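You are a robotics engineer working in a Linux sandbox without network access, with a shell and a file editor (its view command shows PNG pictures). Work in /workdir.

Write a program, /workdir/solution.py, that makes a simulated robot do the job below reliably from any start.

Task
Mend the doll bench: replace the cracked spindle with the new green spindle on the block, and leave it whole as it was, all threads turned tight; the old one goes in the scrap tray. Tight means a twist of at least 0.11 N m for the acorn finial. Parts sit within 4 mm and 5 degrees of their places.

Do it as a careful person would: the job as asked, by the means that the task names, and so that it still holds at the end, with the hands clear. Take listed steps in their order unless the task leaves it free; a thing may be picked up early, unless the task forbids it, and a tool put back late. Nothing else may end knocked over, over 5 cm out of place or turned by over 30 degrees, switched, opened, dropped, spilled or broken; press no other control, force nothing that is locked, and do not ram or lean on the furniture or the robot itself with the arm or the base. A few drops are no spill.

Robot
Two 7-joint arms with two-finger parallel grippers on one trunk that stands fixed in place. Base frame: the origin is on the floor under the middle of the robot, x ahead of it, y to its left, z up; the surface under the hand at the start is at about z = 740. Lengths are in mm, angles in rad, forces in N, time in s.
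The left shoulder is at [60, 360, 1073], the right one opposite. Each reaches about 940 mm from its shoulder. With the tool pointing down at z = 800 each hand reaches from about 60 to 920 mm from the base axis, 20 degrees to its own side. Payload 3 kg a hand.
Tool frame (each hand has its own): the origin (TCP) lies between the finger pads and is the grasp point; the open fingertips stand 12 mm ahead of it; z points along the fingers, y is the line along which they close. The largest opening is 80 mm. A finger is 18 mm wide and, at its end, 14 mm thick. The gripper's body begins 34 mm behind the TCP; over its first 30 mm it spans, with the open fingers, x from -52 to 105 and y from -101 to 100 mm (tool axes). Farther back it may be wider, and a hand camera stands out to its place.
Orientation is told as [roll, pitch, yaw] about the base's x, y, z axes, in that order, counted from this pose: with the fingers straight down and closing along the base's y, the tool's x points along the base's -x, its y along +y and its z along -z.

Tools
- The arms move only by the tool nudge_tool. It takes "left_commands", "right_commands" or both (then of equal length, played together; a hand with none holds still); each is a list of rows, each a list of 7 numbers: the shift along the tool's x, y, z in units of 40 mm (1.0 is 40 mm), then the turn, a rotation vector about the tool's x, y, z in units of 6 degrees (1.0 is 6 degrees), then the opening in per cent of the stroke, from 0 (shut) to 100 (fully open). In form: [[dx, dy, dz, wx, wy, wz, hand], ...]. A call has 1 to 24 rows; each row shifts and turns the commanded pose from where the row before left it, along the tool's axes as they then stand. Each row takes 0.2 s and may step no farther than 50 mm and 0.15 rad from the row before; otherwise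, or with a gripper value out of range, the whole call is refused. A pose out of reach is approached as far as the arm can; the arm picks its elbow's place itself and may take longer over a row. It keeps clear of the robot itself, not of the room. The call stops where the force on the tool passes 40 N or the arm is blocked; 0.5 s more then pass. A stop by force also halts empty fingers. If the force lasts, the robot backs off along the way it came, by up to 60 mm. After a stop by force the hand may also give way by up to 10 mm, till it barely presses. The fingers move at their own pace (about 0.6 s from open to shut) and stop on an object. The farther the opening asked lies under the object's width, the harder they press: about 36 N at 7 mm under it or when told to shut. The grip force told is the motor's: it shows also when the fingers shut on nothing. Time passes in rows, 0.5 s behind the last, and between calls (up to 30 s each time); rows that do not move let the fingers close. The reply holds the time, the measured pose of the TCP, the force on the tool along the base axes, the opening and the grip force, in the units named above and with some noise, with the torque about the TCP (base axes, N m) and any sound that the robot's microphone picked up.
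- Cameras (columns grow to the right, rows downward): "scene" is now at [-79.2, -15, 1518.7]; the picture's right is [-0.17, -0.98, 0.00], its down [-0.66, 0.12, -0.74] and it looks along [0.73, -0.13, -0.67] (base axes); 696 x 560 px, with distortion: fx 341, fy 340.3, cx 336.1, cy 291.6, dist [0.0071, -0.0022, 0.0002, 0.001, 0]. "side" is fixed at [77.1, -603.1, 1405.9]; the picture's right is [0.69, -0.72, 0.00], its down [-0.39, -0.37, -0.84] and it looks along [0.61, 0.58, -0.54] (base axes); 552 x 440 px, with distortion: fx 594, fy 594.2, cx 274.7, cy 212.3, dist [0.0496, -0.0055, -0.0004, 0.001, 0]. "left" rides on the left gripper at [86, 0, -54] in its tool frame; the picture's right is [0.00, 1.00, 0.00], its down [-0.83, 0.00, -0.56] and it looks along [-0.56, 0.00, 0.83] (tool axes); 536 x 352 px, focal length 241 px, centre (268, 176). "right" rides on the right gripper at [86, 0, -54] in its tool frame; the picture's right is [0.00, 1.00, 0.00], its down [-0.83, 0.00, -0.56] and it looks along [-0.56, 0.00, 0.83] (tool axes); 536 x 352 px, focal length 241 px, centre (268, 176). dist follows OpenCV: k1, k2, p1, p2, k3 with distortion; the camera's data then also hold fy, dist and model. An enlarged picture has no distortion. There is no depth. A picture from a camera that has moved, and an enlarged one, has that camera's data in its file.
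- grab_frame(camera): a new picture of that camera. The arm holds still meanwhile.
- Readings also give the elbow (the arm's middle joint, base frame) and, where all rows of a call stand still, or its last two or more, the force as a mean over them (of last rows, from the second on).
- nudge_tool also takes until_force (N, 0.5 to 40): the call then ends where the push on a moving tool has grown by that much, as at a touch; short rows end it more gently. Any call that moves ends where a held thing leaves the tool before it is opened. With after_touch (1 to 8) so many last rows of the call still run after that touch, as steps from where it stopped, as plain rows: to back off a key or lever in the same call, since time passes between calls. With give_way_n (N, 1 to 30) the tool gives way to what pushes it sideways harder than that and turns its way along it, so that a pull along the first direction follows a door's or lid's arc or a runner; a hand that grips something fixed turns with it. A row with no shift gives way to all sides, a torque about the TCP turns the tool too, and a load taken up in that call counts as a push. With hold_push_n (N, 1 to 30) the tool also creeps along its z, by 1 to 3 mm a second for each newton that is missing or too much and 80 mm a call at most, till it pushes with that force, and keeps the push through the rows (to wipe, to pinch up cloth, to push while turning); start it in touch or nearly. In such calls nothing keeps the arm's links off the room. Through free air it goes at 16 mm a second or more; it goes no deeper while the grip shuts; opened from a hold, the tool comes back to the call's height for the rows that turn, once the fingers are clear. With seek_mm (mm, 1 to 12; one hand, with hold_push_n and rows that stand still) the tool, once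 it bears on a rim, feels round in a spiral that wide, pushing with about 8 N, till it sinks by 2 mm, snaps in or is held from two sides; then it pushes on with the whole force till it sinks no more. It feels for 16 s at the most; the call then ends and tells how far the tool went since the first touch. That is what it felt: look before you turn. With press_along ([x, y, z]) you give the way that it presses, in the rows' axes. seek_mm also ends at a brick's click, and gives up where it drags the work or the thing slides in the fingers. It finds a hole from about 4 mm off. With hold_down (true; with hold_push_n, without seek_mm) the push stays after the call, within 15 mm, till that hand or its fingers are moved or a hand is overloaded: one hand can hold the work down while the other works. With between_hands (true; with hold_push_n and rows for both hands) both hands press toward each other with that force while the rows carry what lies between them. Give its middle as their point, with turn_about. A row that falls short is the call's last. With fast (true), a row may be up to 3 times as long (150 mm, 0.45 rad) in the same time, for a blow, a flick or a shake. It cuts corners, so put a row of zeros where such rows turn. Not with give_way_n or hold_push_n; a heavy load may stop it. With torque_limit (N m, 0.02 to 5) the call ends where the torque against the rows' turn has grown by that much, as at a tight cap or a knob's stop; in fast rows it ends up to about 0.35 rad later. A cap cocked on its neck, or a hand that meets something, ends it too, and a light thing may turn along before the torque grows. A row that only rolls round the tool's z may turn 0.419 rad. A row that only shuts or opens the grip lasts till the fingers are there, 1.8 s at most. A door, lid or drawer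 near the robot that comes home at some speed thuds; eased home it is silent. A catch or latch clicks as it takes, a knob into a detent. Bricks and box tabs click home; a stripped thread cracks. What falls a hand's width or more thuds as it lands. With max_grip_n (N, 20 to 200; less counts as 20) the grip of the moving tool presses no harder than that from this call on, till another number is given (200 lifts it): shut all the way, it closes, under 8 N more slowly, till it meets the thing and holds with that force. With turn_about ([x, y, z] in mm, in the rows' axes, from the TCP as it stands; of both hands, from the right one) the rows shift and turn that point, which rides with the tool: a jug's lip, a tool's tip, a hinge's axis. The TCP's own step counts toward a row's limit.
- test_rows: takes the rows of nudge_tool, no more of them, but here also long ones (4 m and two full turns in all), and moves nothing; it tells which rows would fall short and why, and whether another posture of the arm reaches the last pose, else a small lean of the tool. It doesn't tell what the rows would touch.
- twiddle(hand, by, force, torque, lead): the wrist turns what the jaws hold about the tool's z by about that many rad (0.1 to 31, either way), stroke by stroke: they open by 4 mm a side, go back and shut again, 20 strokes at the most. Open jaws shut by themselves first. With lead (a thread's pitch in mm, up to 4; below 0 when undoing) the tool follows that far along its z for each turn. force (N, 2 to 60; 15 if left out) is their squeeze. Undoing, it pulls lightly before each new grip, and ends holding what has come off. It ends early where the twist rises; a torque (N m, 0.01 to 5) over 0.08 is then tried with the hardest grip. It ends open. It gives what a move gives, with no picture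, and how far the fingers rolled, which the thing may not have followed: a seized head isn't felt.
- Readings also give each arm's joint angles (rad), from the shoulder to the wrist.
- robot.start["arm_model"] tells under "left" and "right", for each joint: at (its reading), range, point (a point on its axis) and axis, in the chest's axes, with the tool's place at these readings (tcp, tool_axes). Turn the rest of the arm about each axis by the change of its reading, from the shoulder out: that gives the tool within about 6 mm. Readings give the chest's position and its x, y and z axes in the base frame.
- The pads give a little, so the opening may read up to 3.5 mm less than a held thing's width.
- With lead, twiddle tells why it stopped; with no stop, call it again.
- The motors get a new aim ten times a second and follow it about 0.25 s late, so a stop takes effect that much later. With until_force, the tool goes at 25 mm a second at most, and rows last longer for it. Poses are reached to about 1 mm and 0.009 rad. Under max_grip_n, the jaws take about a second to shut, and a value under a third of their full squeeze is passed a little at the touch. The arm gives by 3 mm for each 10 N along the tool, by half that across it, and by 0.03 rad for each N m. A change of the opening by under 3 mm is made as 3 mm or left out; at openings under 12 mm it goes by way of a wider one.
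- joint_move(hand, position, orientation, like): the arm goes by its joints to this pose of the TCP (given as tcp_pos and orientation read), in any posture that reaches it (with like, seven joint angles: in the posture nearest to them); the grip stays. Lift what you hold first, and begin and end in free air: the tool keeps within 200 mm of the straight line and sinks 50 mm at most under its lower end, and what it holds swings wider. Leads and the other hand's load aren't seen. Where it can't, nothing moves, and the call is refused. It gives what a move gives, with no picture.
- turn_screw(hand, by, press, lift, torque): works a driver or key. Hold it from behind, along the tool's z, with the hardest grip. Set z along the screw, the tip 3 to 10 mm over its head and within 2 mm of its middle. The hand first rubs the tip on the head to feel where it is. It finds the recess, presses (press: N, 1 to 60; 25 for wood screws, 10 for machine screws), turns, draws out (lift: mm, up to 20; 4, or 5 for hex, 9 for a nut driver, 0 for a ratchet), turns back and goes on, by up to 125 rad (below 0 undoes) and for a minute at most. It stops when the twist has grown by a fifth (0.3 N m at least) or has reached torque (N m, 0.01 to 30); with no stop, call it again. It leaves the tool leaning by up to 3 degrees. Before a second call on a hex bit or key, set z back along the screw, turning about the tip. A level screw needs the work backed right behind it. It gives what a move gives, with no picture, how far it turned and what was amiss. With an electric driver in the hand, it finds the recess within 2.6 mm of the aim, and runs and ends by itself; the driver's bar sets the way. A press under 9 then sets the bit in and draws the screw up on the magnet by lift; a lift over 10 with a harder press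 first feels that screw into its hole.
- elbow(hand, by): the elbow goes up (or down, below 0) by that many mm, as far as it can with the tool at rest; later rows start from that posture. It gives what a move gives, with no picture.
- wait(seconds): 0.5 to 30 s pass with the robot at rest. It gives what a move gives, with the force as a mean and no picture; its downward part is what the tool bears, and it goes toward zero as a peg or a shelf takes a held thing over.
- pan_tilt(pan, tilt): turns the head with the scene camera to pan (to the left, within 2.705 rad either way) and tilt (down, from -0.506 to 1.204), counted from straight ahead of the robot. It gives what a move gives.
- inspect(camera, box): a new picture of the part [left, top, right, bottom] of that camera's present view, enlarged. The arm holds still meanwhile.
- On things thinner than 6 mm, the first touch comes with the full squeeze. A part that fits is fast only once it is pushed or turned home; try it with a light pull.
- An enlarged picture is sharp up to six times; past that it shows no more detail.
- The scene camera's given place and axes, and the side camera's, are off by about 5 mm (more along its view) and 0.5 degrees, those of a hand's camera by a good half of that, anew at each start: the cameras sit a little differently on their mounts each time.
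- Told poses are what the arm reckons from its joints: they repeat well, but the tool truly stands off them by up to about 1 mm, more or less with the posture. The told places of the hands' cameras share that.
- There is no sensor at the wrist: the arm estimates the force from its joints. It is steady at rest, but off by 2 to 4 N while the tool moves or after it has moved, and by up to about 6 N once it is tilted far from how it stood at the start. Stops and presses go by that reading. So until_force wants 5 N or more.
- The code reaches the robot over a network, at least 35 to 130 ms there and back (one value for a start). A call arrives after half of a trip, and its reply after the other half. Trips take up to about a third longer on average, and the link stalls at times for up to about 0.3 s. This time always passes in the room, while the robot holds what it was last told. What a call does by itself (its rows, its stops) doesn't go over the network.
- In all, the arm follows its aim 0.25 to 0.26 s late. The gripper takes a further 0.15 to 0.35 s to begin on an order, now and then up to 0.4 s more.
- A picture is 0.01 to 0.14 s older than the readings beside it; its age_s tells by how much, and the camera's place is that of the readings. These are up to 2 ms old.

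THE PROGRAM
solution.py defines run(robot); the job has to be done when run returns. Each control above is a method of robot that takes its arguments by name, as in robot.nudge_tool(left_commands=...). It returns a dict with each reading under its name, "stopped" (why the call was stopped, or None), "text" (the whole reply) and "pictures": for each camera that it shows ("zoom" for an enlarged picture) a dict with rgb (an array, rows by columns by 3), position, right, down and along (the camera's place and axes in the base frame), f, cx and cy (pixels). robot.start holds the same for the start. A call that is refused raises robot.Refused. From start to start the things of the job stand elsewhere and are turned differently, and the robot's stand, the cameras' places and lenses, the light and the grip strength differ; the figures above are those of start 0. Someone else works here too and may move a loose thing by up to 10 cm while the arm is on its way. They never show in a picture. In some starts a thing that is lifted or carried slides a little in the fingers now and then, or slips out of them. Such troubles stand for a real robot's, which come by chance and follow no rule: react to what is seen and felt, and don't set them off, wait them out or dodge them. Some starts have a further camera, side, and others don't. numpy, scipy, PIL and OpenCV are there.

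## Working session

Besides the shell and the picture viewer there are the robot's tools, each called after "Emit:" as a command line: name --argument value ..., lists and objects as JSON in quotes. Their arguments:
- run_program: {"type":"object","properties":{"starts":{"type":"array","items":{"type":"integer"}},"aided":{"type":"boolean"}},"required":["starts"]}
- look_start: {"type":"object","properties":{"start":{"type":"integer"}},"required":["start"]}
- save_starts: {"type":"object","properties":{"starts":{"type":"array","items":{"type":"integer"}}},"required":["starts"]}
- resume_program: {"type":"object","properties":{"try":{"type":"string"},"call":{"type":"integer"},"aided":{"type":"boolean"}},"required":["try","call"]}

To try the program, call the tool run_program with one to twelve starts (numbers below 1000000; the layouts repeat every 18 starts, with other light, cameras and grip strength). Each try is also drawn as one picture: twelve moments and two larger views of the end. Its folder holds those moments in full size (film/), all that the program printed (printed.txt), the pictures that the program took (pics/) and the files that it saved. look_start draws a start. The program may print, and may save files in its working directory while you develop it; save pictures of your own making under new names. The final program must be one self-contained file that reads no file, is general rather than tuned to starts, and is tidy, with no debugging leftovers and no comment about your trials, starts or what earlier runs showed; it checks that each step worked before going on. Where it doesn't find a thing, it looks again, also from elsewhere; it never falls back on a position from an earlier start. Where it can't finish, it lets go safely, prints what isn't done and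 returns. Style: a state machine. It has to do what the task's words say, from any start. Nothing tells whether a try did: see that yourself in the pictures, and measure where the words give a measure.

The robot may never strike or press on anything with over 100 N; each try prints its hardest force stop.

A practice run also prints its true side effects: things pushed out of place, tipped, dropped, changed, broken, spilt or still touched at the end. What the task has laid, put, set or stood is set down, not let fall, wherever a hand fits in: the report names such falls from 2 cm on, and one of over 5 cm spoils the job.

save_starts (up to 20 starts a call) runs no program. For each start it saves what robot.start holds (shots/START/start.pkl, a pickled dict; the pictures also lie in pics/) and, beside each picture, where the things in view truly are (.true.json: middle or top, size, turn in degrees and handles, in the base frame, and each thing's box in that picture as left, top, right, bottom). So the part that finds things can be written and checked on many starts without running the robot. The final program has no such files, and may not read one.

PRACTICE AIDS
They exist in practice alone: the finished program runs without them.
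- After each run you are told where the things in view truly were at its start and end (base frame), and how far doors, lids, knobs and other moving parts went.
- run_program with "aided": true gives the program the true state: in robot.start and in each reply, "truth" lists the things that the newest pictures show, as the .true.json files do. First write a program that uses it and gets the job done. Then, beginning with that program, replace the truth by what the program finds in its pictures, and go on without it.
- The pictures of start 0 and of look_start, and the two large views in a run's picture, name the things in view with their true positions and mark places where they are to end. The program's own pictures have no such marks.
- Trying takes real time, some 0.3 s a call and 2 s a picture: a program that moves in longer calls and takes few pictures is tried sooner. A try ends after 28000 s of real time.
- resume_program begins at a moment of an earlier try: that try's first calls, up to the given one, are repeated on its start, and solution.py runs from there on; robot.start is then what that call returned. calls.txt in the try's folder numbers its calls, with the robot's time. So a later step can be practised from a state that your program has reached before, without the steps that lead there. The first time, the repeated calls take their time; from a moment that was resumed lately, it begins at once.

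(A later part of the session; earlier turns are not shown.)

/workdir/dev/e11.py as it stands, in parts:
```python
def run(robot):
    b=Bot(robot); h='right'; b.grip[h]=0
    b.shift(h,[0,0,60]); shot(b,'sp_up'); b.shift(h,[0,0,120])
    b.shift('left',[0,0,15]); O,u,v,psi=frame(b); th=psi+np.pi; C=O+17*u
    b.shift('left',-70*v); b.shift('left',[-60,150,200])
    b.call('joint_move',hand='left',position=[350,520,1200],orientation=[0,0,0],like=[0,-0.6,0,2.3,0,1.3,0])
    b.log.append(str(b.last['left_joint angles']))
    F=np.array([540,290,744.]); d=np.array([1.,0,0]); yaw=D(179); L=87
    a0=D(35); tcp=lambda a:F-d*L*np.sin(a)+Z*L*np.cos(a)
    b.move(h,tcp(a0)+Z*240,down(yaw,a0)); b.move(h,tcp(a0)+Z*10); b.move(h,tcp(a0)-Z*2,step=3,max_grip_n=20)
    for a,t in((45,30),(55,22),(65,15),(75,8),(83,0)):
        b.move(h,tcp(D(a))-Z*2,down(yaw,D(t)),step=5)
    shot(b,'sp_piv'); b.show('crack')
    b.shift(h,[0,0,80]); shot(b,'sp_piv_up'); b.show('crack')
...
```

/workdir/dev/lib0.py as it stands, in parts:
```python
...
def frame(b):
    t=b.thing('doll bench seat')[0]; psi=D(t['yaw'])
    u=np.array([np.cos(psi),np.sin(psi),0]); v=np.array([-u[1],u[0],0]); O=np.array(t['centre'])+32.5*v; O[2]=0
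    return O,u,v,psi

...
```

View /tmp/m3.png

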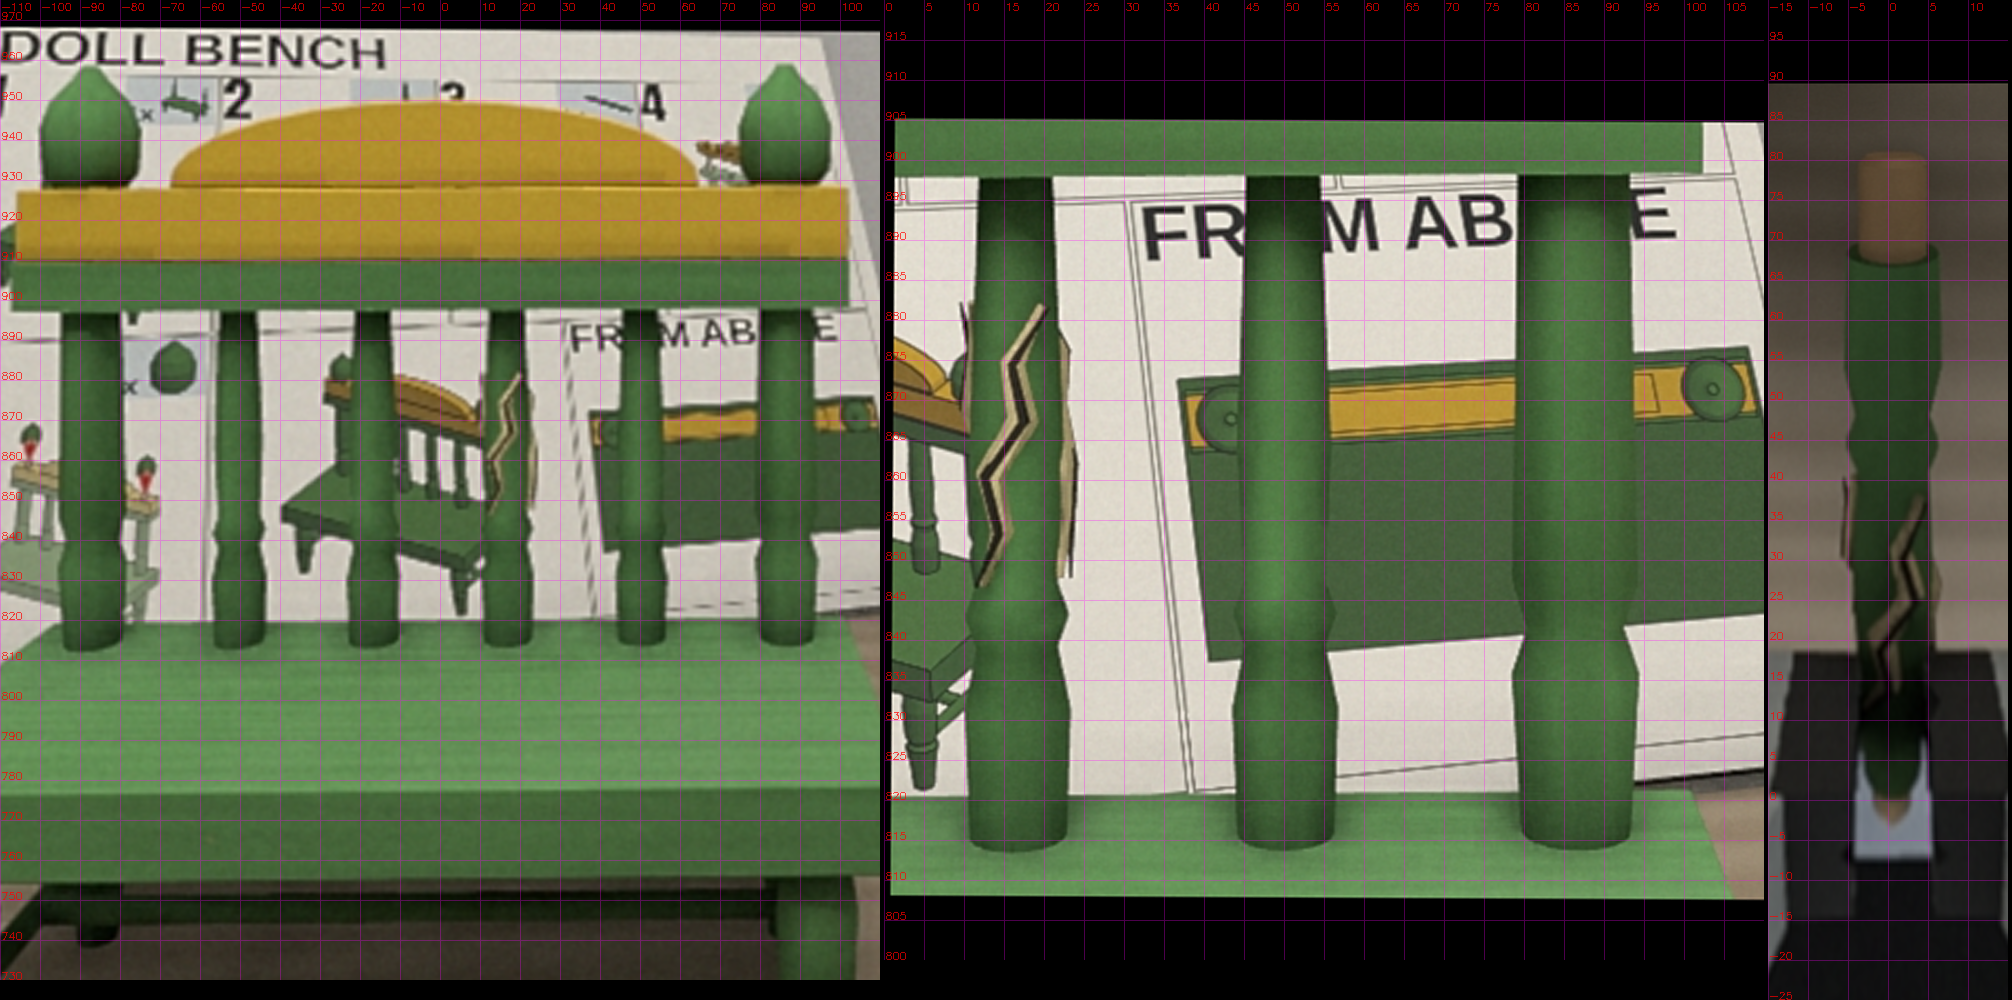

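```bash
mkdir -p /workdir/dev/src; cd /workdir/dev/src; cat > p1_shapes.py <<'E'
"""Mend the doll bench: swap its cracked spindle for the new one and build it up again.

One hand, the worker, handles all parts. The other, the holder, presses the seat onto the
table wherever the worker pulls or twists. Things are found by fitting their outlines to
pictures, and moves are checked against a model of the arms and of what is on the table.
Lengths are in mm, angles in rad, forces in N; a pose is a 4 x 4 matrix in the base frame.
"""
import itertools
from collections import namedtuple

import cv2
import numpy as np
from scipy import ndimage
from scipy.spatial.transform import Rotation

TABLE_Z = 740.0
UP = np.array([0.0, 0.0, 1.0])
DEG = np.pi / 180


# ------------------------------------------------------------------------------ geometry

def pose(place=(0, 0, 0), axes=None):
    result = np.eye(4)
    result[:3, 3] = place
    if axes is not None:
        result[:3, :3] = axes
    return result


def turn(axis, angle):
    return pose(axes=Rotation.from_euler(axis, angle).as_matrix())


def nudged(twist):
    """The pose that shifts by twist[:3] and turns by the rotation vector twist[3:]."""
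    return pose(twist[:3], Rotation.from_rotvec(twist[3:]).as_matrix())


def apply(where, points):
    return np.asarray(points, float) @ where[:3, :3].T + where[:3, 3]


def heading(vector):
    return float(np.arctan2(vector[1], vector[0]))


def level(angle):
    return np.array([np.cos(angle), np.sin(angle), 0.0])


def wrapped(angle):
    return (angle + np.pi) % (2 * np.pi) - np.pi


def gap(a, b):
    """How far apart two poses are, and the angle between them."""
    between = np.linalg.inv(a) @ b
    return np.linalg.norm(between[:3, 3]), Rotation.from_matrix(between[:3, :3]).magnitude()


# -------------------------------------------------------------------------------- shapes
# A shape is a list of convex solids. Its origin is the middle of its foot, z points up and
# x runs along it. The bench's origin is under the middle of its back; its seat is at -y.

GREEN, YELLOW, GREY, PLAIN, HIDDEN = range(1, 6)
Solid = namedtuple("Solid", "corners colour")


def block(xs, ys, zs, colour):
    return Solid(np.array(list(itertools.product(xs, ys, zs)), float), colour)


def lathe(profile, colour, x=0.0, y=0.0):
    """A turned piece from its (height, radius) pairs."""
    ring = np.array([level(a) for a in np.arange(16) * np.pi / 8]) * 1.01
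    return Solid(np.vstack([ring * radius + (x, y, z) for z, radius in profile]), colour)


def placed(shape, where):
    return [Solid(apply(where, solid.corners), solid.colour) for solid in shape]


SEAT_Z = 75.0
POST_XS = (-88.0, 88.0)
SPINDLE_XS = (-51.0, -17.0, 17.0, 51.0)
SPINDLE_Z, RAIL_Z, CREST_Z, ACORN_Z, STUD_TOP = 63.0, 161.0, 173.0, 191.0, 201.0
SPINDLE_LENGTH = 108.0
THREAD_TURNS = 6.0
THREAD_PITCH = 1.0
STAND_Z = 12.0          # of the new spindle's foot in its block

FRAME = [block((-105, 105), (-80, 15), (57, SEAT_Z), GREEN)]
for post_x in POST_XS:
    FRAME += [lathe([(SEAT_Z, 6.8), (96, 8), (101.5, 6.3)], GREEN, post_x),
              lathe([(101.5, 6.3), (108.5, 8), (RAIL_Z - 0.1, 7.1)], GREEN, post_x),
              lathe([(RAIL_Z, 4), (CREST_Z - 0.1, 4)], PLAIN, post_x),
              lathe([(CREST_Z, 4), (189, 4)], PLAIN, post_x),
              lathe([(189, 3), (200, 3), (STUD_TOP, 2)], PLAIN, post_x)]
    FRAME += [lathe([(0, 9), (57, 11)], HIDDEN, post_x, y) for y in (0, -66)]

SPINDLE = [lathe([(0, 4.2), (11.9, 4.4)], PLAIN),
           lathe([(12, 6.2), (29, 6.7), (36, 5.4)], GREEN),
           lathe([(36, 5.4), (40.5, 6.4), (45, 5.4)], GREEN),
           lathe([(45, 5.4), (63, 5.8), (97, 4.6)], GREEN),
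           lathe([(97, 3.2), (103, 3.2), (SPINDLE_LENGTH, 0.8)], PLAIN)]
RAIL = [block((-103, 103), (-11, 11), (0, 12), GREEN)]
CREST = [block((-103, 103), (-9, 9), (0, 18), YELLOW),
         Solid(np.array([(66 * np.cos(a), y, 18 + 22 * np.sin(a))
                         for a in np.linspace(0, np.pi, 17) for y in (-8.75, 8.75)]), YELLOW)]
ACORN = [lathe([(0, 8.3), (4, 11.3), (14.5, 12), (21.5, 9.5), (27, 4.3), (30.6, 2)], GREEN)]
TRAY = [Solid(np.array([(x * (72 + 8 * np.cos(a)), y * (47 + 8 * np.sin(a)), z)
                        for x, y, z in itertools.product((-1, 1), (-1, 1), (0, 32))
                        for a in (0, np.pi / 4, np.pi / 2)]), GREY)]
TRAY_FLOOR = 4.0


def finger_solids(width):
    """The two fingers at this opening, in the tool frame and a little too large."""
    sections = [(13, 10, -0.5, 15.5), (-7, 10.5, -0.5, 17), (-40, 13, 5, 32)]
    return [Solid(np.array([(sx * x, side * (width / 2 + y), z) for z, x, *ys in pair
                            for y in ys for sx in (-1, 1)], float), HIDDEN)
            for side in (-1, 1) for pair in (sections[:2], sections[1:])]
E
cat > p2_vision.py <<'E'


# -------------------------------------------------------------------------------- vision

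Fit = namedtuple("Fit", "pose support count")
ON_TABLE = (60, 60, 0, 0, 0, 0.8)       # how far a fit may shift and turn, in the shape's axes
ROUND_ON_TABLE = (60, 60, 0, 0, 0, 0)
CAMERA_PLAY = (3, 3, 4, 0.006, 0.006, 0.006)


def ramp(value, low, high):
    return np.clip((value - low) / (high - low), 0, 1).astype(np.float32)


def sample(image, pixels):
    """The image's values at these (x, y) places, 0 outside it."""
    return ndimage.map_coordinates(image, [pixels[..., 1], pixels[..., 0]], order=1)


class Camera:
    """What is known about how a camera sits differently from the way it is told."""

    def __init__(self):
        self.error = np.zeros(6)


class View:
    """A picture, sorted by colours, with the robot's own parts masked out."""

    def __init__(self, camera, picture, robot_solids):
        self.camera = camera
        self.told = pose(picture["position"],
                         np.column_stack([picture[k] for k in ("right", "down", "along")]))
        self.focal = picture["f"]
        self.centre = np.array([picture["cx"], picture["cy"]]) - 0.5
        rgb = picture["rgb"].astype(np.float32)
        self.size = np.array(rgb.shape[1::-1])
        self.masked = np.zeros(rgb.shape[:2], np.uint8)
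        self.draw(robot_solids, self.masked)

        r, g, b = cv2.split(cv2.GaussianBlur(rgb, (0, 0), 0.6))
        self.tint = {GREEN: g - r, YELLOW: (r + g) / 2 - b, GREY: b - r}
        r, g, b = np.log(r + 8), np.log(g + 8), np.log(b + 8)
        green = ramp(g - np.maximum(r, b), 0.1, 0.26)
        yellow = np.minimum(ramp(np.minimum(r, g) - b, 0.6, 0.9), ramp(r - g, -0.15, -0.05))
        warmth = cv2.GaussianBlur(r - b, (0, 0), 1.0)
        dull = (green + yellow < 0.3) & (self.masked == 0)
        wood_warmth = np.percentile(warmth[dull], 85)
        wood_light = np.median(g[dull & (abs(warmth - wood_warmth) < 0.08)])
        grey = np.minimum(ramp(wood_warmth - warmth, 0.22, 0.4), ramp(wood_light - g, 0, 0.2))
        self.match = {GREEN: green, YELLOW: yellow, GREY: grey * (1 - green)}
        self.wood = dull & (abs(warmth - wood_warmth + 0.04) < 0.16) & (g < wood_light + 0.45)

    @property
    def pose(self):
        return self.told @ nudged(self.camera.error)

    def pixels(self, local):
        return local[..., :2] / np.maximum(local[..., 2:], 1.0) * self.focal + self.centre

    def project(self, points):
        return self.pixels(apply(np.linalg.inv(self.pose), points))

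    def lookup(self, image, pixels, outside):
        x, y = np.moveaxis(np.rint(pixels).astype(int), -1, 0)
        inside = (x >= 0) & (y >= 0) & (x < self.size[0]) & (y < self.size[1])
        return np.where(inside, image[y * inside, x * inside], outside)

    def draw(self, solids, labels):
        """Paints the solids' colours, the highest last; returns their rims in camera axes."""
        inverse = np.linalg.inv(self.pose)
        rims = [None] * len(solids)
        for i in np.argsort([solid.corners[:, 2].max() for solid in solids], kind="stable"):
            local = apply(inverse, solids[i].corners)
            ahead, behind = local[local[:, 2] >= 10], local[local[:, 2] < 10]
            if len(ahead) < 3:
                continue
            share = (ahead[:, None, 2:] - 10) / (ahead[:, None, 2:] - behind[:, 2:])
            cuts = ahead[:, None] + share * (behind - ahead[:, None])
            local = np.vstack([ahead, cuts.reshape(-1, 3)])
            pixels = self.pixels(local).astype(np.float32)
            hull = cv2.convexHull(pixels, returnPoints=False)[:, 0]
            cv2.fillConvexPoly(labels, np.rint(pixels[hull] * 8).astype(np.int32),
                               solids[i].colour, shift=3)
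            rims[i] = local[hull]
        return rims

    def labels(self, solids):
        labels = np.zeros_like(self.masked)
        rims = self.draw(solids, labels)
        return np.maximum(labels, self.masked), rims

    def outline(self, solids, others):
        """Points on the colour edges that the solids should show, with normals and colours."""
        labels, rims = self.labels(solids + others)
        shown = [(rim, solid.colour) for rim, solid in zip(rims, solids)
                 if rim is not None and solid.colour != HIDDEN]
        if not shown:
            return np.zeros((0, 3)), np.zeros((0, 2)), np.zeros(0, int)
        starts = np.vstack([rim for rim, _ in shown])
        ends = np.vstack([np.roll(rim, -1, 0) for rim, _ in shown])
        colours = np.concatenate([np.full(len(rim), colour) for rim, colour in shown])
        steps = self.pixels(ends) - self.pixels(starts)
        lengths = np.linalg.norm(steps, axis=1) + 1e-9
        total = np.cumsum(lengths)
        along = np.arange(0.5, total[-1], np.clip(total[-1] / 400, 1.5, 4))
        edge = np.searchsorted(total, along)
        share = (1 - (total[edge] - along) / lengths[edge])[:, None]
        near, far = (1 - share) / starts[edge, 2:], share / ends[edge, 2:]
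        points = (starts[edge] * near + ends[edge] * far) / (near + far)
        normals = steps[edge, ::-1] * (1, -1) / lengths[edge, None]
        colours = colours[edge]
        pixels = self.pixels(points)
        inner = self.lookup(labels, pixels - 1.2 * normals, HIDDEN)
        outer = self.lookup(labels, pixels + 2.2 * normals, HIDDEN)
        plain = colours == PLAIN
        keep = (inner == colours) & (outer != colours) & (outer != HIDDEN) & ~(plain & (outer == 0))
        normals[plain] *= -1
        return points[keep], normals[keep], np.where(plain, outer, colours)[keep]

    def edges(self, pixels, normals, colours, reach):
        """How far along each normal the picture's edge lies, and how clear it is (0 to 1)."""
        offsets = np.arange(-reach - 3, reach + 3.1, 0.5)
        lines = pixels[:, None] + normals[:, None] * offsets[:, None]
        match, tint = np.zeros((2,) + lines.shape[:2])
        for colour in np.unique(colours):
            rows = colours == colour
            match[rows] = sample(self.match[colour], lines[rows])
            tint[rows] = sample(self.tint[colour], lines[rows])
        smooth = ndimage.uniform_filter1d(match, 3, axis=1)
        drop = smooth[:, 3:-9] - smooth[:, 9:-3]
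        best = np.argmax(drop * (1 - 0.4 * abs(offsets[6:-6]) / reach), axis=1)
        rows = np.arange(len(best))
        window = best[:, None] + np.arange(2, 11)
        slope = np.maximum(-np.gradient(tint, axis=1)[rows[:, None], window], 1e-6) ** 2
        return (slope * offsets[window]).sum(1) / slope.sum(1), ramp(drop[rows, best], 0.2, 0.6)


def fit(shape, start, views, play, others=(), reach=12, calibrate=()):
    """Moves the shape, and the cameras to calibrate, till its outline lies on the pictures'."""
    play = np.concatenate([play] + [CAMERA_PLAY] * len(calibrate)) + 1e-9
    state = np.concatenate([np.zeros(6)] + [camera.error for camera in calibrate])
    reaches = [r for r in (30, 20, 12, 8, 5) if r <= reach] + [3, 3, 3]
    for reach in reaches:
        where = start @ nudged(state[:6])
        slopes, misses, weights = [], [], []
        for view in views:
            points, normals, colours = view.outline(placed(shape, where), list(others))
            miss, weight = view.edges(view.pixels(points), normals, colours, reach)
            pull = np.column_stack([normals, -(normals * points[:, :2]).sum(1) / points[:, 2]])
            pull *= view.focal / points[:, 2:]
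            to_shape = np.linalg.inv(where) @ view.pose
            own_pull = pull @ to_shape[:3, :3].T
            slope = np.zeros((len(points), len(state)))
            slope[:, :6] = np.hstack([own_pull, np.cross(apply(to_shape, points), own_pull)])
            if view.camera in calibrate:
                first = 6 + 6 * calibrate.index(view.camera)
                slope[:, first:first + 6] = -np.hstack([pull, np.cross(points, pull)])
            slopes.append(slope)
            misses.append(miss)
            weights.append(weight)
        slope, miss, weight = np.vstack(slopes) * play, np.hstack(misses), np.hstack(weights)
        left = miss
        for scale in (0.6, 0.4, 0.25, 0.2):
            weighed = slope.T * weight / (1 + (left / (scale * reach)) ** 2) / 2
            step = np.linalg.solve(weighed @ slope + np.eye(len(state)), weighed @ miss - state / play)
            left = miss - slope @ step
        state += step * play
        for i, camera in enumerate(calibrate):
            camera.error = state[6 + 6 * i:12 + 6 * i].copy()
    support = np.sum(weight * (abs(left) < 1.5)) / max(len(left), 1)
    return Fit(start @ nudged(state[:6]), float(support), len(left))


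def candidates(shape, rest, views, spots, others, count):
    """The likeliest poses of a shape that rests like this over one of these table spots."""
    solids = [solid for solid in placed(shape, rest) if solid.colour < PLAIN]
    random = np.random.default_rng(0)
    core, colours = [], []
    for solid in solids:
        number = int(np.clip(np.ptp(solid.corners, axis=0).max() / 8, 2, 20))
        core.append(random.dirichlet(np.full(len(solid.corners), 2 / len(solid.corners)), number)
                    @ solid.corners)
        colours += [solid.colour] * number
    core, colours = np.vstack(core), np.array(colours)
    corners = np.vstack([solid.corners for solid in solids])
    low, high = corners.min(0) - 16, corners.max(0) + 16
    shares = [(x, y, 0.5) for x in np.linspace(0, 1, 5) for y in np.linspace(0, 1, 5)
              if {x, y} & {0, 1}]
    halo = low + np.array(shares) * (high - low)
    anchor = core[np.argmin(np.linalg.norm(core[:, :2], axis=1))]

    maps = []
    for view in views:
        unseen = ndimage.maximum_filter(view.labels(others)[0], 5) > 0
        match = {c: ndimage.maximum_filter(view.match[c], 3) for c in set(colours)}
        match[0] = np.maximum.reduce(list(match.values()))
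        maps.append({c: np.where(unseen, np.nan, image) for c, image in match.items()})

    def shows(points, colour):
        values = np.array([view.lookup(match[colour], view.project(points), np.nan)
                           for view, match in zip(views, maps)])
        axes = (0,) + tuple(range(2, values.ndim))
        return np.nansum(values, axes) / (np.isfinite(values).sum(axes) + 0.1 * values[0, 0].size)

    spots = np.column_stack([spots, np.full(len(spots), TABLE_Z)])
    spots = spots[shows(spots + anchor * UP, 0) > 0.45]
    if not len(spots):
        return []
    size = np.ptp(corners[:, :2], axis=0).max()
    yaws = np.arange(0, 360, 6 if size > 50 else 360) * DEG
    scores = np.zeros((len(spots), len(yaws)))
    for k, yaw in enumerate(yaws):
        for colour in set(colours):
            points = apply(turn("z", yaw), core[colours == colour])
            scores[:, k] += shows(spots[:, None] + points, colour) / len(set(colours))
        scores[:, k] -= 0.7 * shows(spots[:, None] + apply(turn("z", yaw), halo), 0)
    found = []
    while len(found) < count and scores.max() > 0.2:
        i, k = np.unravel_index(scores.argmax(), scores.shape)
        found.append(pose(spots[i]) @ turn("z", yaws[k]) @ rest)
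        close = np.linalg.norm(spots - spots[i], axis=1) < 25
        scores[np.ix_(close, abs(wrapped(yaws - yaws[k])) < 0.5)] = 0
    return found


def find(shape, rests, views, spots, others=(), count=4):
    """The best fit of a shape that rests on the table in one of the given ways."""
    best = Fit(None, 0.0, 0)
    for rest in rests:
        resting = placed(shape, rest)
        for guess in candidates(shape, rest, views, spots, list(others), count):
            result = fit(resting, guess @ np.linalg.inv(rest), views, ON_TABLE, others, reach=8)
            if result.count >= 15 and result.support > best.support:
                best = result._replace(pose=result.pose @ rest)
    return best
E
cat > ../vt.py <<'E'
import sys,pickle,json,glob,time
import numpy as np,cv2
np.set_printoptions(suppress=True,precision=2,linewidth=170)
import os
src=''.join(open(f).read() for f in sorted(glob.glob('/workdir/dev/src/p*.py')))
exec(compile(src,'sol','exec'),globals())
def whole(acorns=True,crest=True,rail=True,skip=None):
    s=list(FRAME)
    for x in SPINDLE_XS:
        if x!=skip: s+=placed(SPINDLE,pose((x,0,SPINDLE_Z)))
    if rail: s+=placed(RAIL,pose((0,0,RAIL_Z)))
    if crest: s+=placed(CREST,pose((0,0,CREST_Z)))
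    if acorns:
        for x in POST_XS: s+=placed(ACORN,pose((x,0,ACORN_Z)))
    return s
def overlay(view,rgb,solids,others=(),s=2):
    im=cv2.resize(np.ascontiguousarray(rgb[...,::-1]),None,fx=s,fy=s,interpolation=cv2.INTER_CUBIC)
    m=cv2.resize(view.masked,None,fx=s,fy=s,interpolation=cv2.INTER_NEAREST)
    cs,_=cv2.findContours(m,cv2.RETR_LIST,cv2.CHAIN_APPROX_NONE); cv2.drawContours(im,cs,-1,(255,255,0),1)
    if solids:
        p,n,c=view.outline(solids,list(others)); px=view.pixels(p)
        miss,w=view.edges(px,n,c,3)
        for q,mi,wi in zip(px,miss,w):
            cv2.circle(im,tuple(np.rint(((q+0.5)*s-0.5)*8).astype(int)),8,(255,0,255) if wi>0.5 and abs(mi)<1.5 else (0,0,255),-1,cv2.LINE_AA,3)
    return im
def grid(ims,cols):
    h=max(i.shape[0] for i in ims); w=max(i.shape[1] for i in ims)
    ims=[np.pad(i,((0,h-i.shape[0]),(0,w-i.shape[1]),(0,0))) for i in ims]
    while len(ims)%cols: ims.append(ims[0]*0)
    return np.vstack([np.hstack(ims[i:i+cols]) for i in range(0,len(ims),cols)])
def tpose(t,off=(0,0,0)):
    return pose(t['centre'])@turn('z',t['yaw']*DEG)@pose(off)
def shot_truth(s):
    th={}
    for f in glob.glob(f'/workdir/shots/{s}/pics/*.true.json'):
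        for t in json.load(open(f))['things']:
            if 'centre' in t: th[(t['name'],tuple(t['centre']))]=t
    return list(th.values())
def xyyaw(T): return np.array([T[0,3],T[1,3],heading(T[:3,0])/DEG])
E
cd /workdir; cat > dev/t1.py <<'E'
exec(open('/workdir/dev/vt.py').read())
ims=[]
spots=np.mgrid[380:1000:6,-650:500:6].reshape(2,-1).T
for s in range(18):
    st=pickle.load(open(f'shots/{s}/start.pkl','rb')); th=shot_truth(s)
    views=[];t0=time.time()
    for c in('scene','left','right'):
        sol=[]
        if c!='scene':
            T=pose(st[c+'_tcp_pos'],Rotation.from_euler('xyz',st[c+'_orientation']).as_matrix()@np.diag([-1,1,-1.]))
            sol=placed(finger_solids(st[c+'_gripper_width']),T)
        views.append(View(Camera(),st['pictures'][c],sol))
    B=whole()
    r=find(B,[np.eye(4)],views,spots[::1])
    t1=time.time()
    r2=fit(B,r.pose,views,ON_TABLE,reach=5,calibrate=[v.camera for v in views])
    oth=placed(B,r2.pose)
    tr=tpose([t for t in th if t['name']=='doll bench seat'][0],(0,32.5,-101))
    rs=find(SPINDLE,[pose((0,0,STAND_Z))],views,spots,oth,6); t2=time.time()
    ts=[t for t in th if t['name']=='green spindle' and t['centre'][2]<830][0]
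    rt=find(TRAY,[np.eye(4)],views,spots,oth); t3=time.time()
    tt=[t for t in th if t['name']=='scrap tray']
    print(s,'bench %.2f %.2f'%(r.support,r2.support),xyyaw(r2.pose)-xyyaw(tr),'| sp %.2f %d'%(rs.support,rs.count),None if rs.pose is None else rs.pose[:2,3]-ts['centre'][:2],'| tray %.2f'%rt.support,None if rt.pose is None else xyyaw(rt.pose)-(xyyaw(tpose(tt[0])) if tt else 0),'t %.1f %.1f %.1f'%(t1-t0,t2-t1,t3-t2))
    if s in(0,13):
        for v,c in zip(views,('scene','left','right')):
            ims.append(overlay(v,st['pictures'][c]['rgb'],oth+(placed(SPINDLE,rs.pose) if rs.pose is not None else [])+(placed(TRAY,rt.pose) if rt.pose is not None else []),s=1.2 if c=='scene' else 1.5))
cv2.imwrite('/tmp/m1.png',grid(ims,3))
E
python3 dev/t1.py
```

```text
0 bench 0.62 0.88 [ 0.8  -0.93 -0.18] | sp 0.82 84 [ 0.12 -1.88] | tray 0.18 [-292.84   73.28  236.71] t 2.1 0.3 0.3
1 bench 0.85 0.95 [-1.83 -0.47  0.16] | sp 0.67 121 [ 0.95 -2.29] | tray 0.35 [ 732.96 -115.03  -90.41] t 1.5 0.3 0.3
2 bench 0.80 0.94 [1.3  0.77 0.5 ] | sp 0.91 117 [ 1.89 -2.92] | tray 0.37 [ -2.3    1.77 179.7 ] t 1.5 0.3 0.3
3 bench 0.85 0.91 [-1.57 -0.8  -0.45] | sp 0.92 105 [-2.36 -0.39] | tray 0.53 [ -2.09   0.98 179.89] t 1.6 0.3 0.4
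4 bench 0.91 0.94 [ 1.87 -0.59 -0.34] | sp 0.83 142 [ 1.54 -1.38] | tray 0.53 [   1.17    1.8  -179.47] t 1.7 0.3 0.2
5 bench 0.71 0.95 [ 0.88 -0.19  0.33] | sp 0.80 140 [ 1.61 -0.54] | tray 0.38 [ 808.34 -184.69   97.19] t 1.4 0.3 0.4
6 bench 0.89 0.91 [ 1.62  1.92 -0.3 ] | sp 0.75 140 [2.55 0.57] | tray 0.20 [ 341.74 -585.41  130.86] t 1.3 0.2 0.4
7 bench 0.59 0.92 [ 1.63 -0.29  0.08] | sp 0.95 19 [ 84.33 207.84] | tray 0.18 [ 419.35 -551.25   90.29] t 1.9 0.2 0.5
8 bench 0.74 0.87 [ 3.82 -0.33  0.77] | sp 0.74 129 [ 4.45 -2.72] | tray 0.10 [401.71 213.3    0.28] t 2.2 0.3 0.5
9 bench 0.65 0.91 [2.   0.09 0.08] | sp 0.84 81 [ 4.5  -4.23] | tray 0.55 [  2.54   2.54 179.94] t 2.0 0.3 0.3
10 bench 0.65 0.94 [-0.88  2.01 -0.06] | sp 0.93 124 [-2.14  0.22] | tray 0.63 [-1.38  3.67  0.11] t 2.0 0.3 0.3
11 bench 0.79 0.94 [-0.55 -0.85  0.21] | sp 0.69 139 [ 2.26 -2.52] | tray 0.23 [406.23 230.5  -89.9 ] t 1.6 0.3 0.5
12 bench 0.90 0.96 [ 0.9  -1.8  -0.31] | sp 0.94 149 [ 0.82 -3.88] | tray 0.15 [-247.58  177.12  -65.4 ] t 1.9 0.3 0.5
13 bench 0.71 0.97 [-2.07 -2.84 -0.45] | sp 0.91 113 [-3.79 -3.71] | tray 0.51 [ 850.89  123.89 -174.87] t 2.4 0.3 0.5
14 bench 0.74 0.97 [-0.29  0.61 -0.36] | sp 0.89 83 [ 1.6  -1.86] | tray 0.17 [-293.03 -713.29  248.63] t 2.5 0.3 0.4
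15 bench 0.72 0.93 [ 3.38 -0.34 -0.53] | sp 0.89 128 [ 4.15 -2.2 ] | tray 0.28 [-289.66 -660.71  194.51] t 1.4 0.3 0.4
16 bench 0.76 0.79 [ 7.41 -0.37  0.45] | sp 0.87 141 [4.53 1.25] | tray 0.14 [ 350.25 -514.83  137.26] t 2.0 0.3 0.3
17 bench 0.65 0.81 [-4.95  8.51  0.35] | sp 0.42 89 [ 14.2 -28.1] | tray 0.40 [   0.2    -1.65 -179.62] t 2.1 0.3 0.3
```

View /tmp/m1.png

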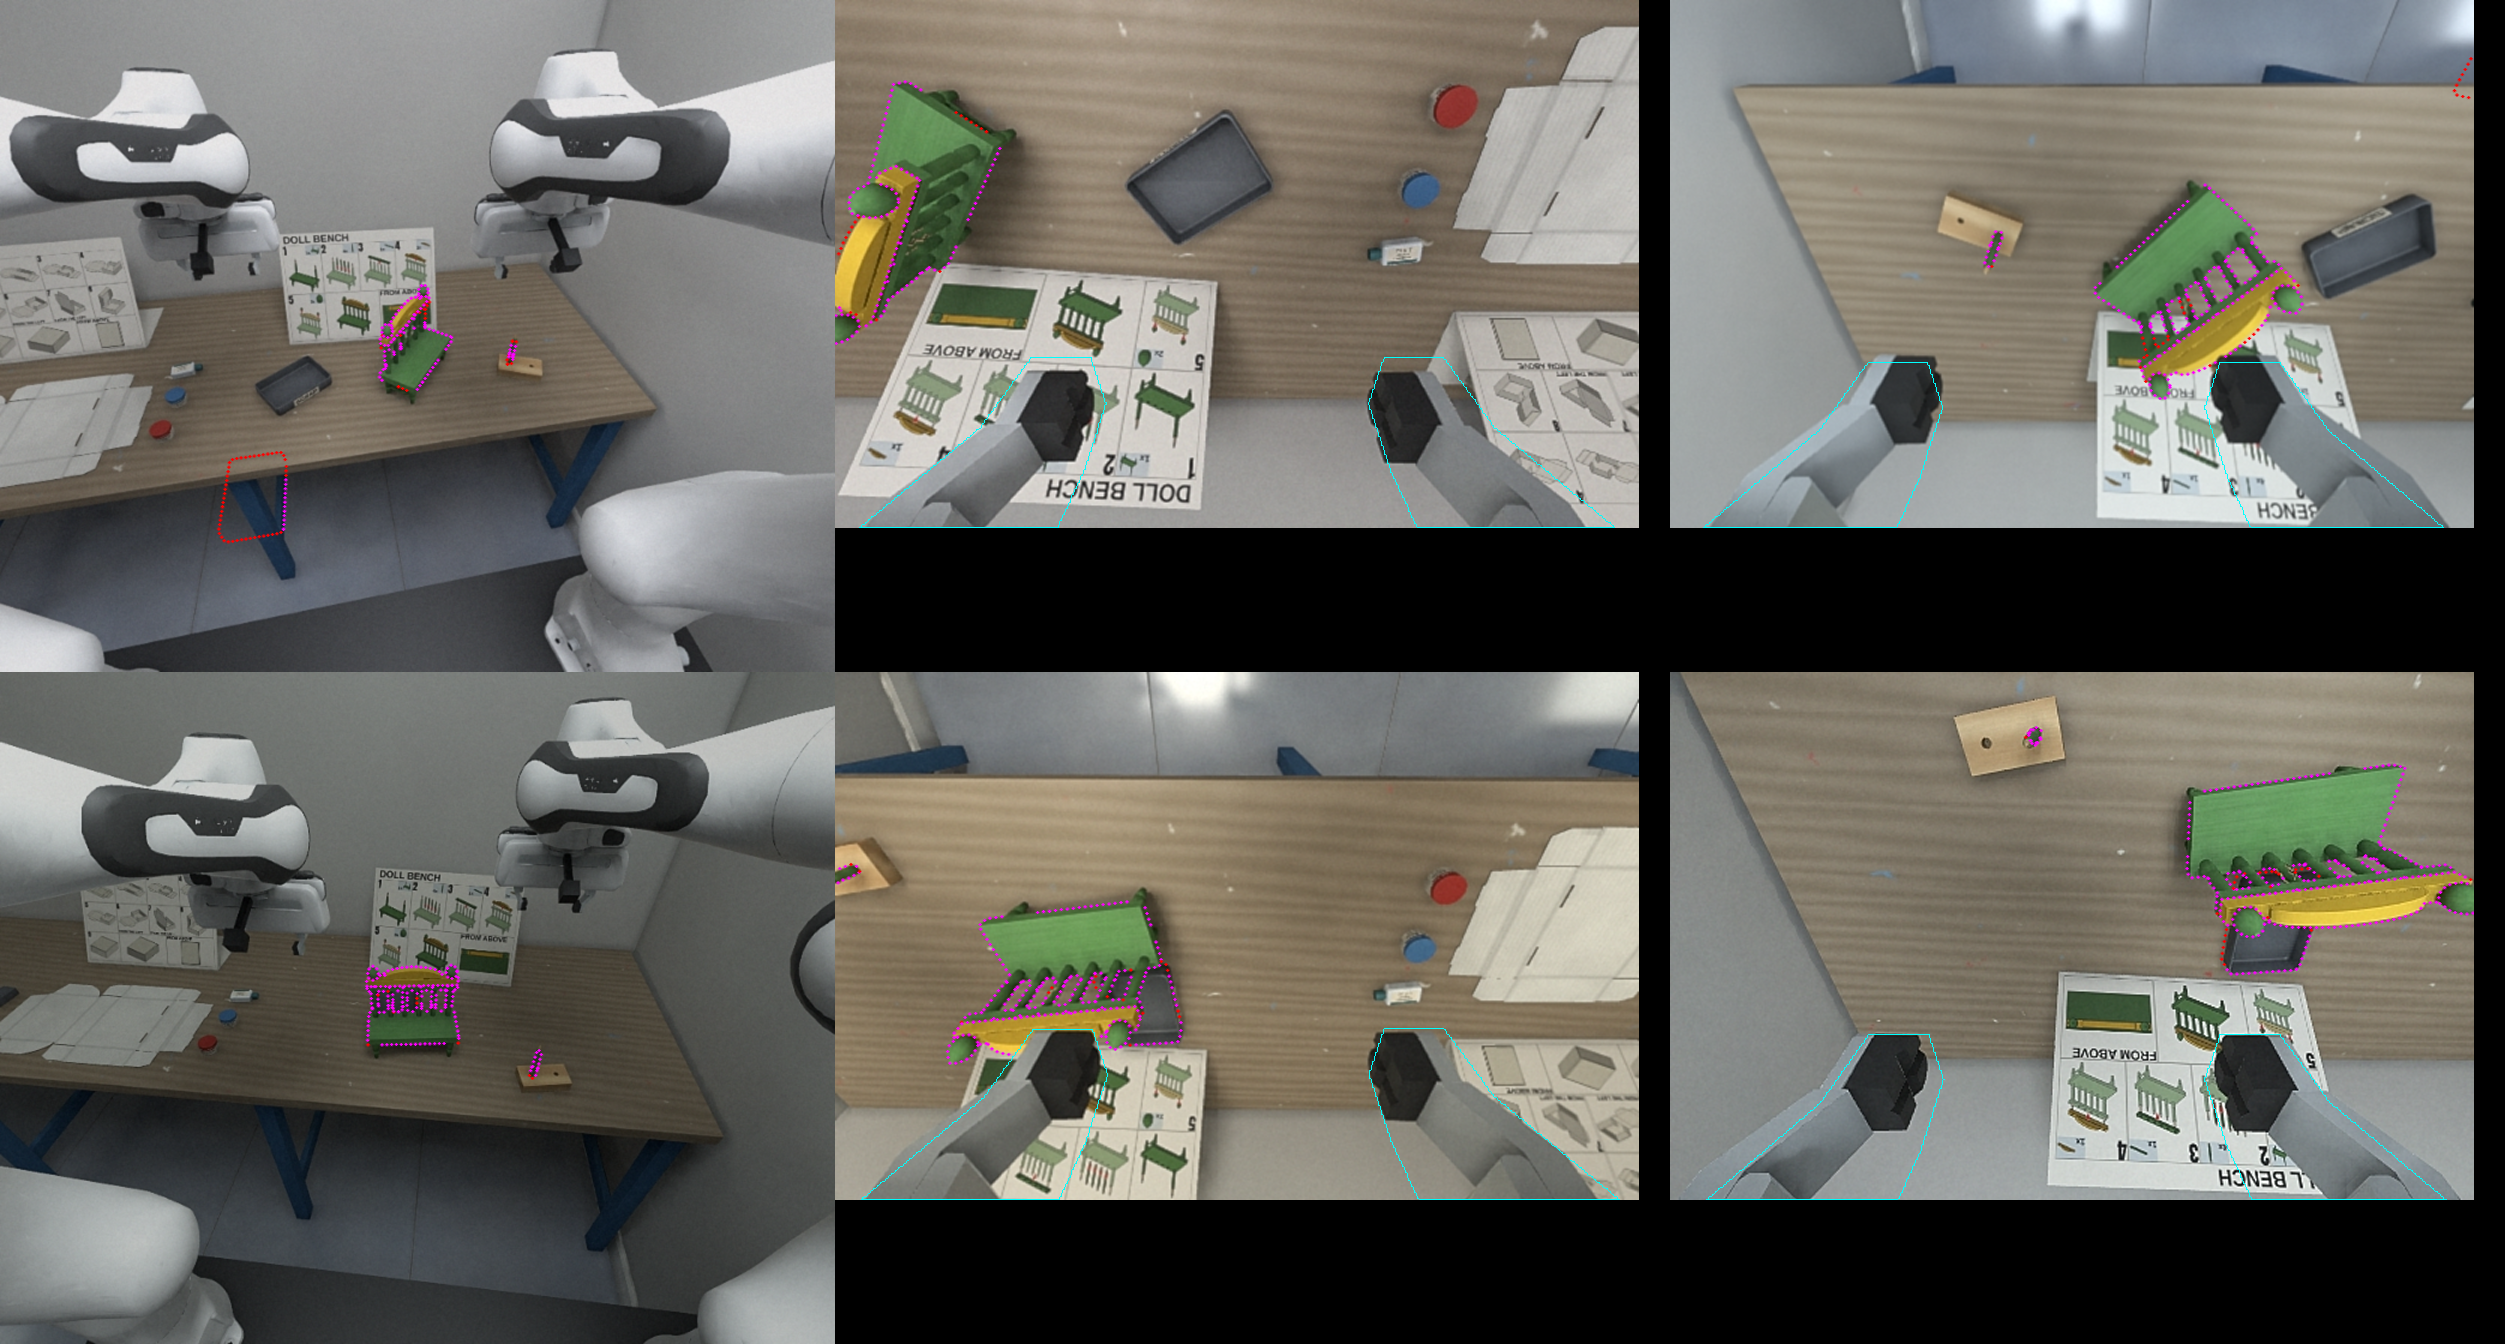

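```bash
cd /workdir; cat > dev/t2.py <<'E'
exec(open('/workdir/dev/vt.py').read())
ims=[]
for s in (0,7,13,14,15,11):
    st=pickle.load(open(f'shots/{s}/start.pkl','rb'))
    for c in('scene','left','right'):
        v=View(Camera(),st['pictures'][c],[])
        im=st['pictures'][c]['rgb'][...,::-1].astype(float)*0.5
        im[...,0]+=v.match[GREY]*127; im[...,2]+=v.wood*100; im[...,1]+=v.match[GREEN]*100
        im=im.astype('u1')
        if c=='scene': im=im[150:502,80:616]
        ims.append(im)
cv2.imwrite('/tmp/m1.png',grid(ims,3))
# colour statistics
for s in range(18):
    st=pickle.load(open(f'shots/{s}/start.pkl','rb')); th=shot_truth(s)
    tt=[t for t in th if t['name']=='scrap tray']
    if not tt: continue
    out=[]
    for c in('scene','left','right'):
        v=View(Camera(),st['pictures'][c],[]); L=np.log(cv2.GaussianBlur(st['pictures'][c]['rgb'].astype('f4'),(0,0),2)+8)
        T=tpose(tt[0]); a=v.project(apply(T,[[0,0,-12]])); b=v.project(apply(T,[[0,-100,-16]]))
        f=lambda p:np.array([v.lookup(L[...,0]-L[...,2],p,np.nan)[0],v.lookup(L[...,1],p,np.nan)[0],v.lookup(L[...,0]-L[...,1],p,np.nan)[0]])
        out.append(f'{f(a)-f(b)} ({f(b)[0]:.2f})')
    print(s,*out)
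E
python3 dev/t2.py
```

```text
0 [-0.34 -0.42 -0.14] (0.24) [-0.29 -0.37 -0.12] (0.21) [-0.32 -0.42 -0.13] (0.16)
2 [-0.34 -0.3  -0.14] (0.14) [-0.34 -0.32 -0.14] (0.24) [-0.33 -0.28 -0.14] (0.20)
3 [-0.34 -0.27 -0.14] (0.10) [-0.34 -0.28 -0.14] (0.13) [-0.34 -0.27 -0.14] (0.11)
4 [-0.34 -0.29 -0.14] (0.25) [-0.33 -0.21 -0.14] (0.21) [nan nan nan] (nan)
9 [-0.33 -0.38 -0.13] (0.26) [nan nan nan] (nan) [-0.33 -0.37 -0.14] (0.24)
10 [-0.32 -0.39 -0.13] (0.18) [-0.28 -0.31 -0.12] (0.12) [-0.31 -0.39 -0.13] (0.24)
12 [-0.34 -0.35 -0.14] (0.21) [-0.33 -0.3  -0.14] (0.21) [-0.34 -0.32 -0.14] (0.22)
14 [-0.35 -0.32 -0.14] (0.23) [nan nan nan] (nan) [nan nan nan] (nan)
15 [-0.35 -0.31 -0.15] (0.25) [-0.32 -0.35 -0.14] (0.22) [nan nan nan] (nan)
17 [-0.34 -0.28 -0.14] (0.28) [nan nan nan] (0.19) [-1.26 -0.33 -0.22] (1.26)
```

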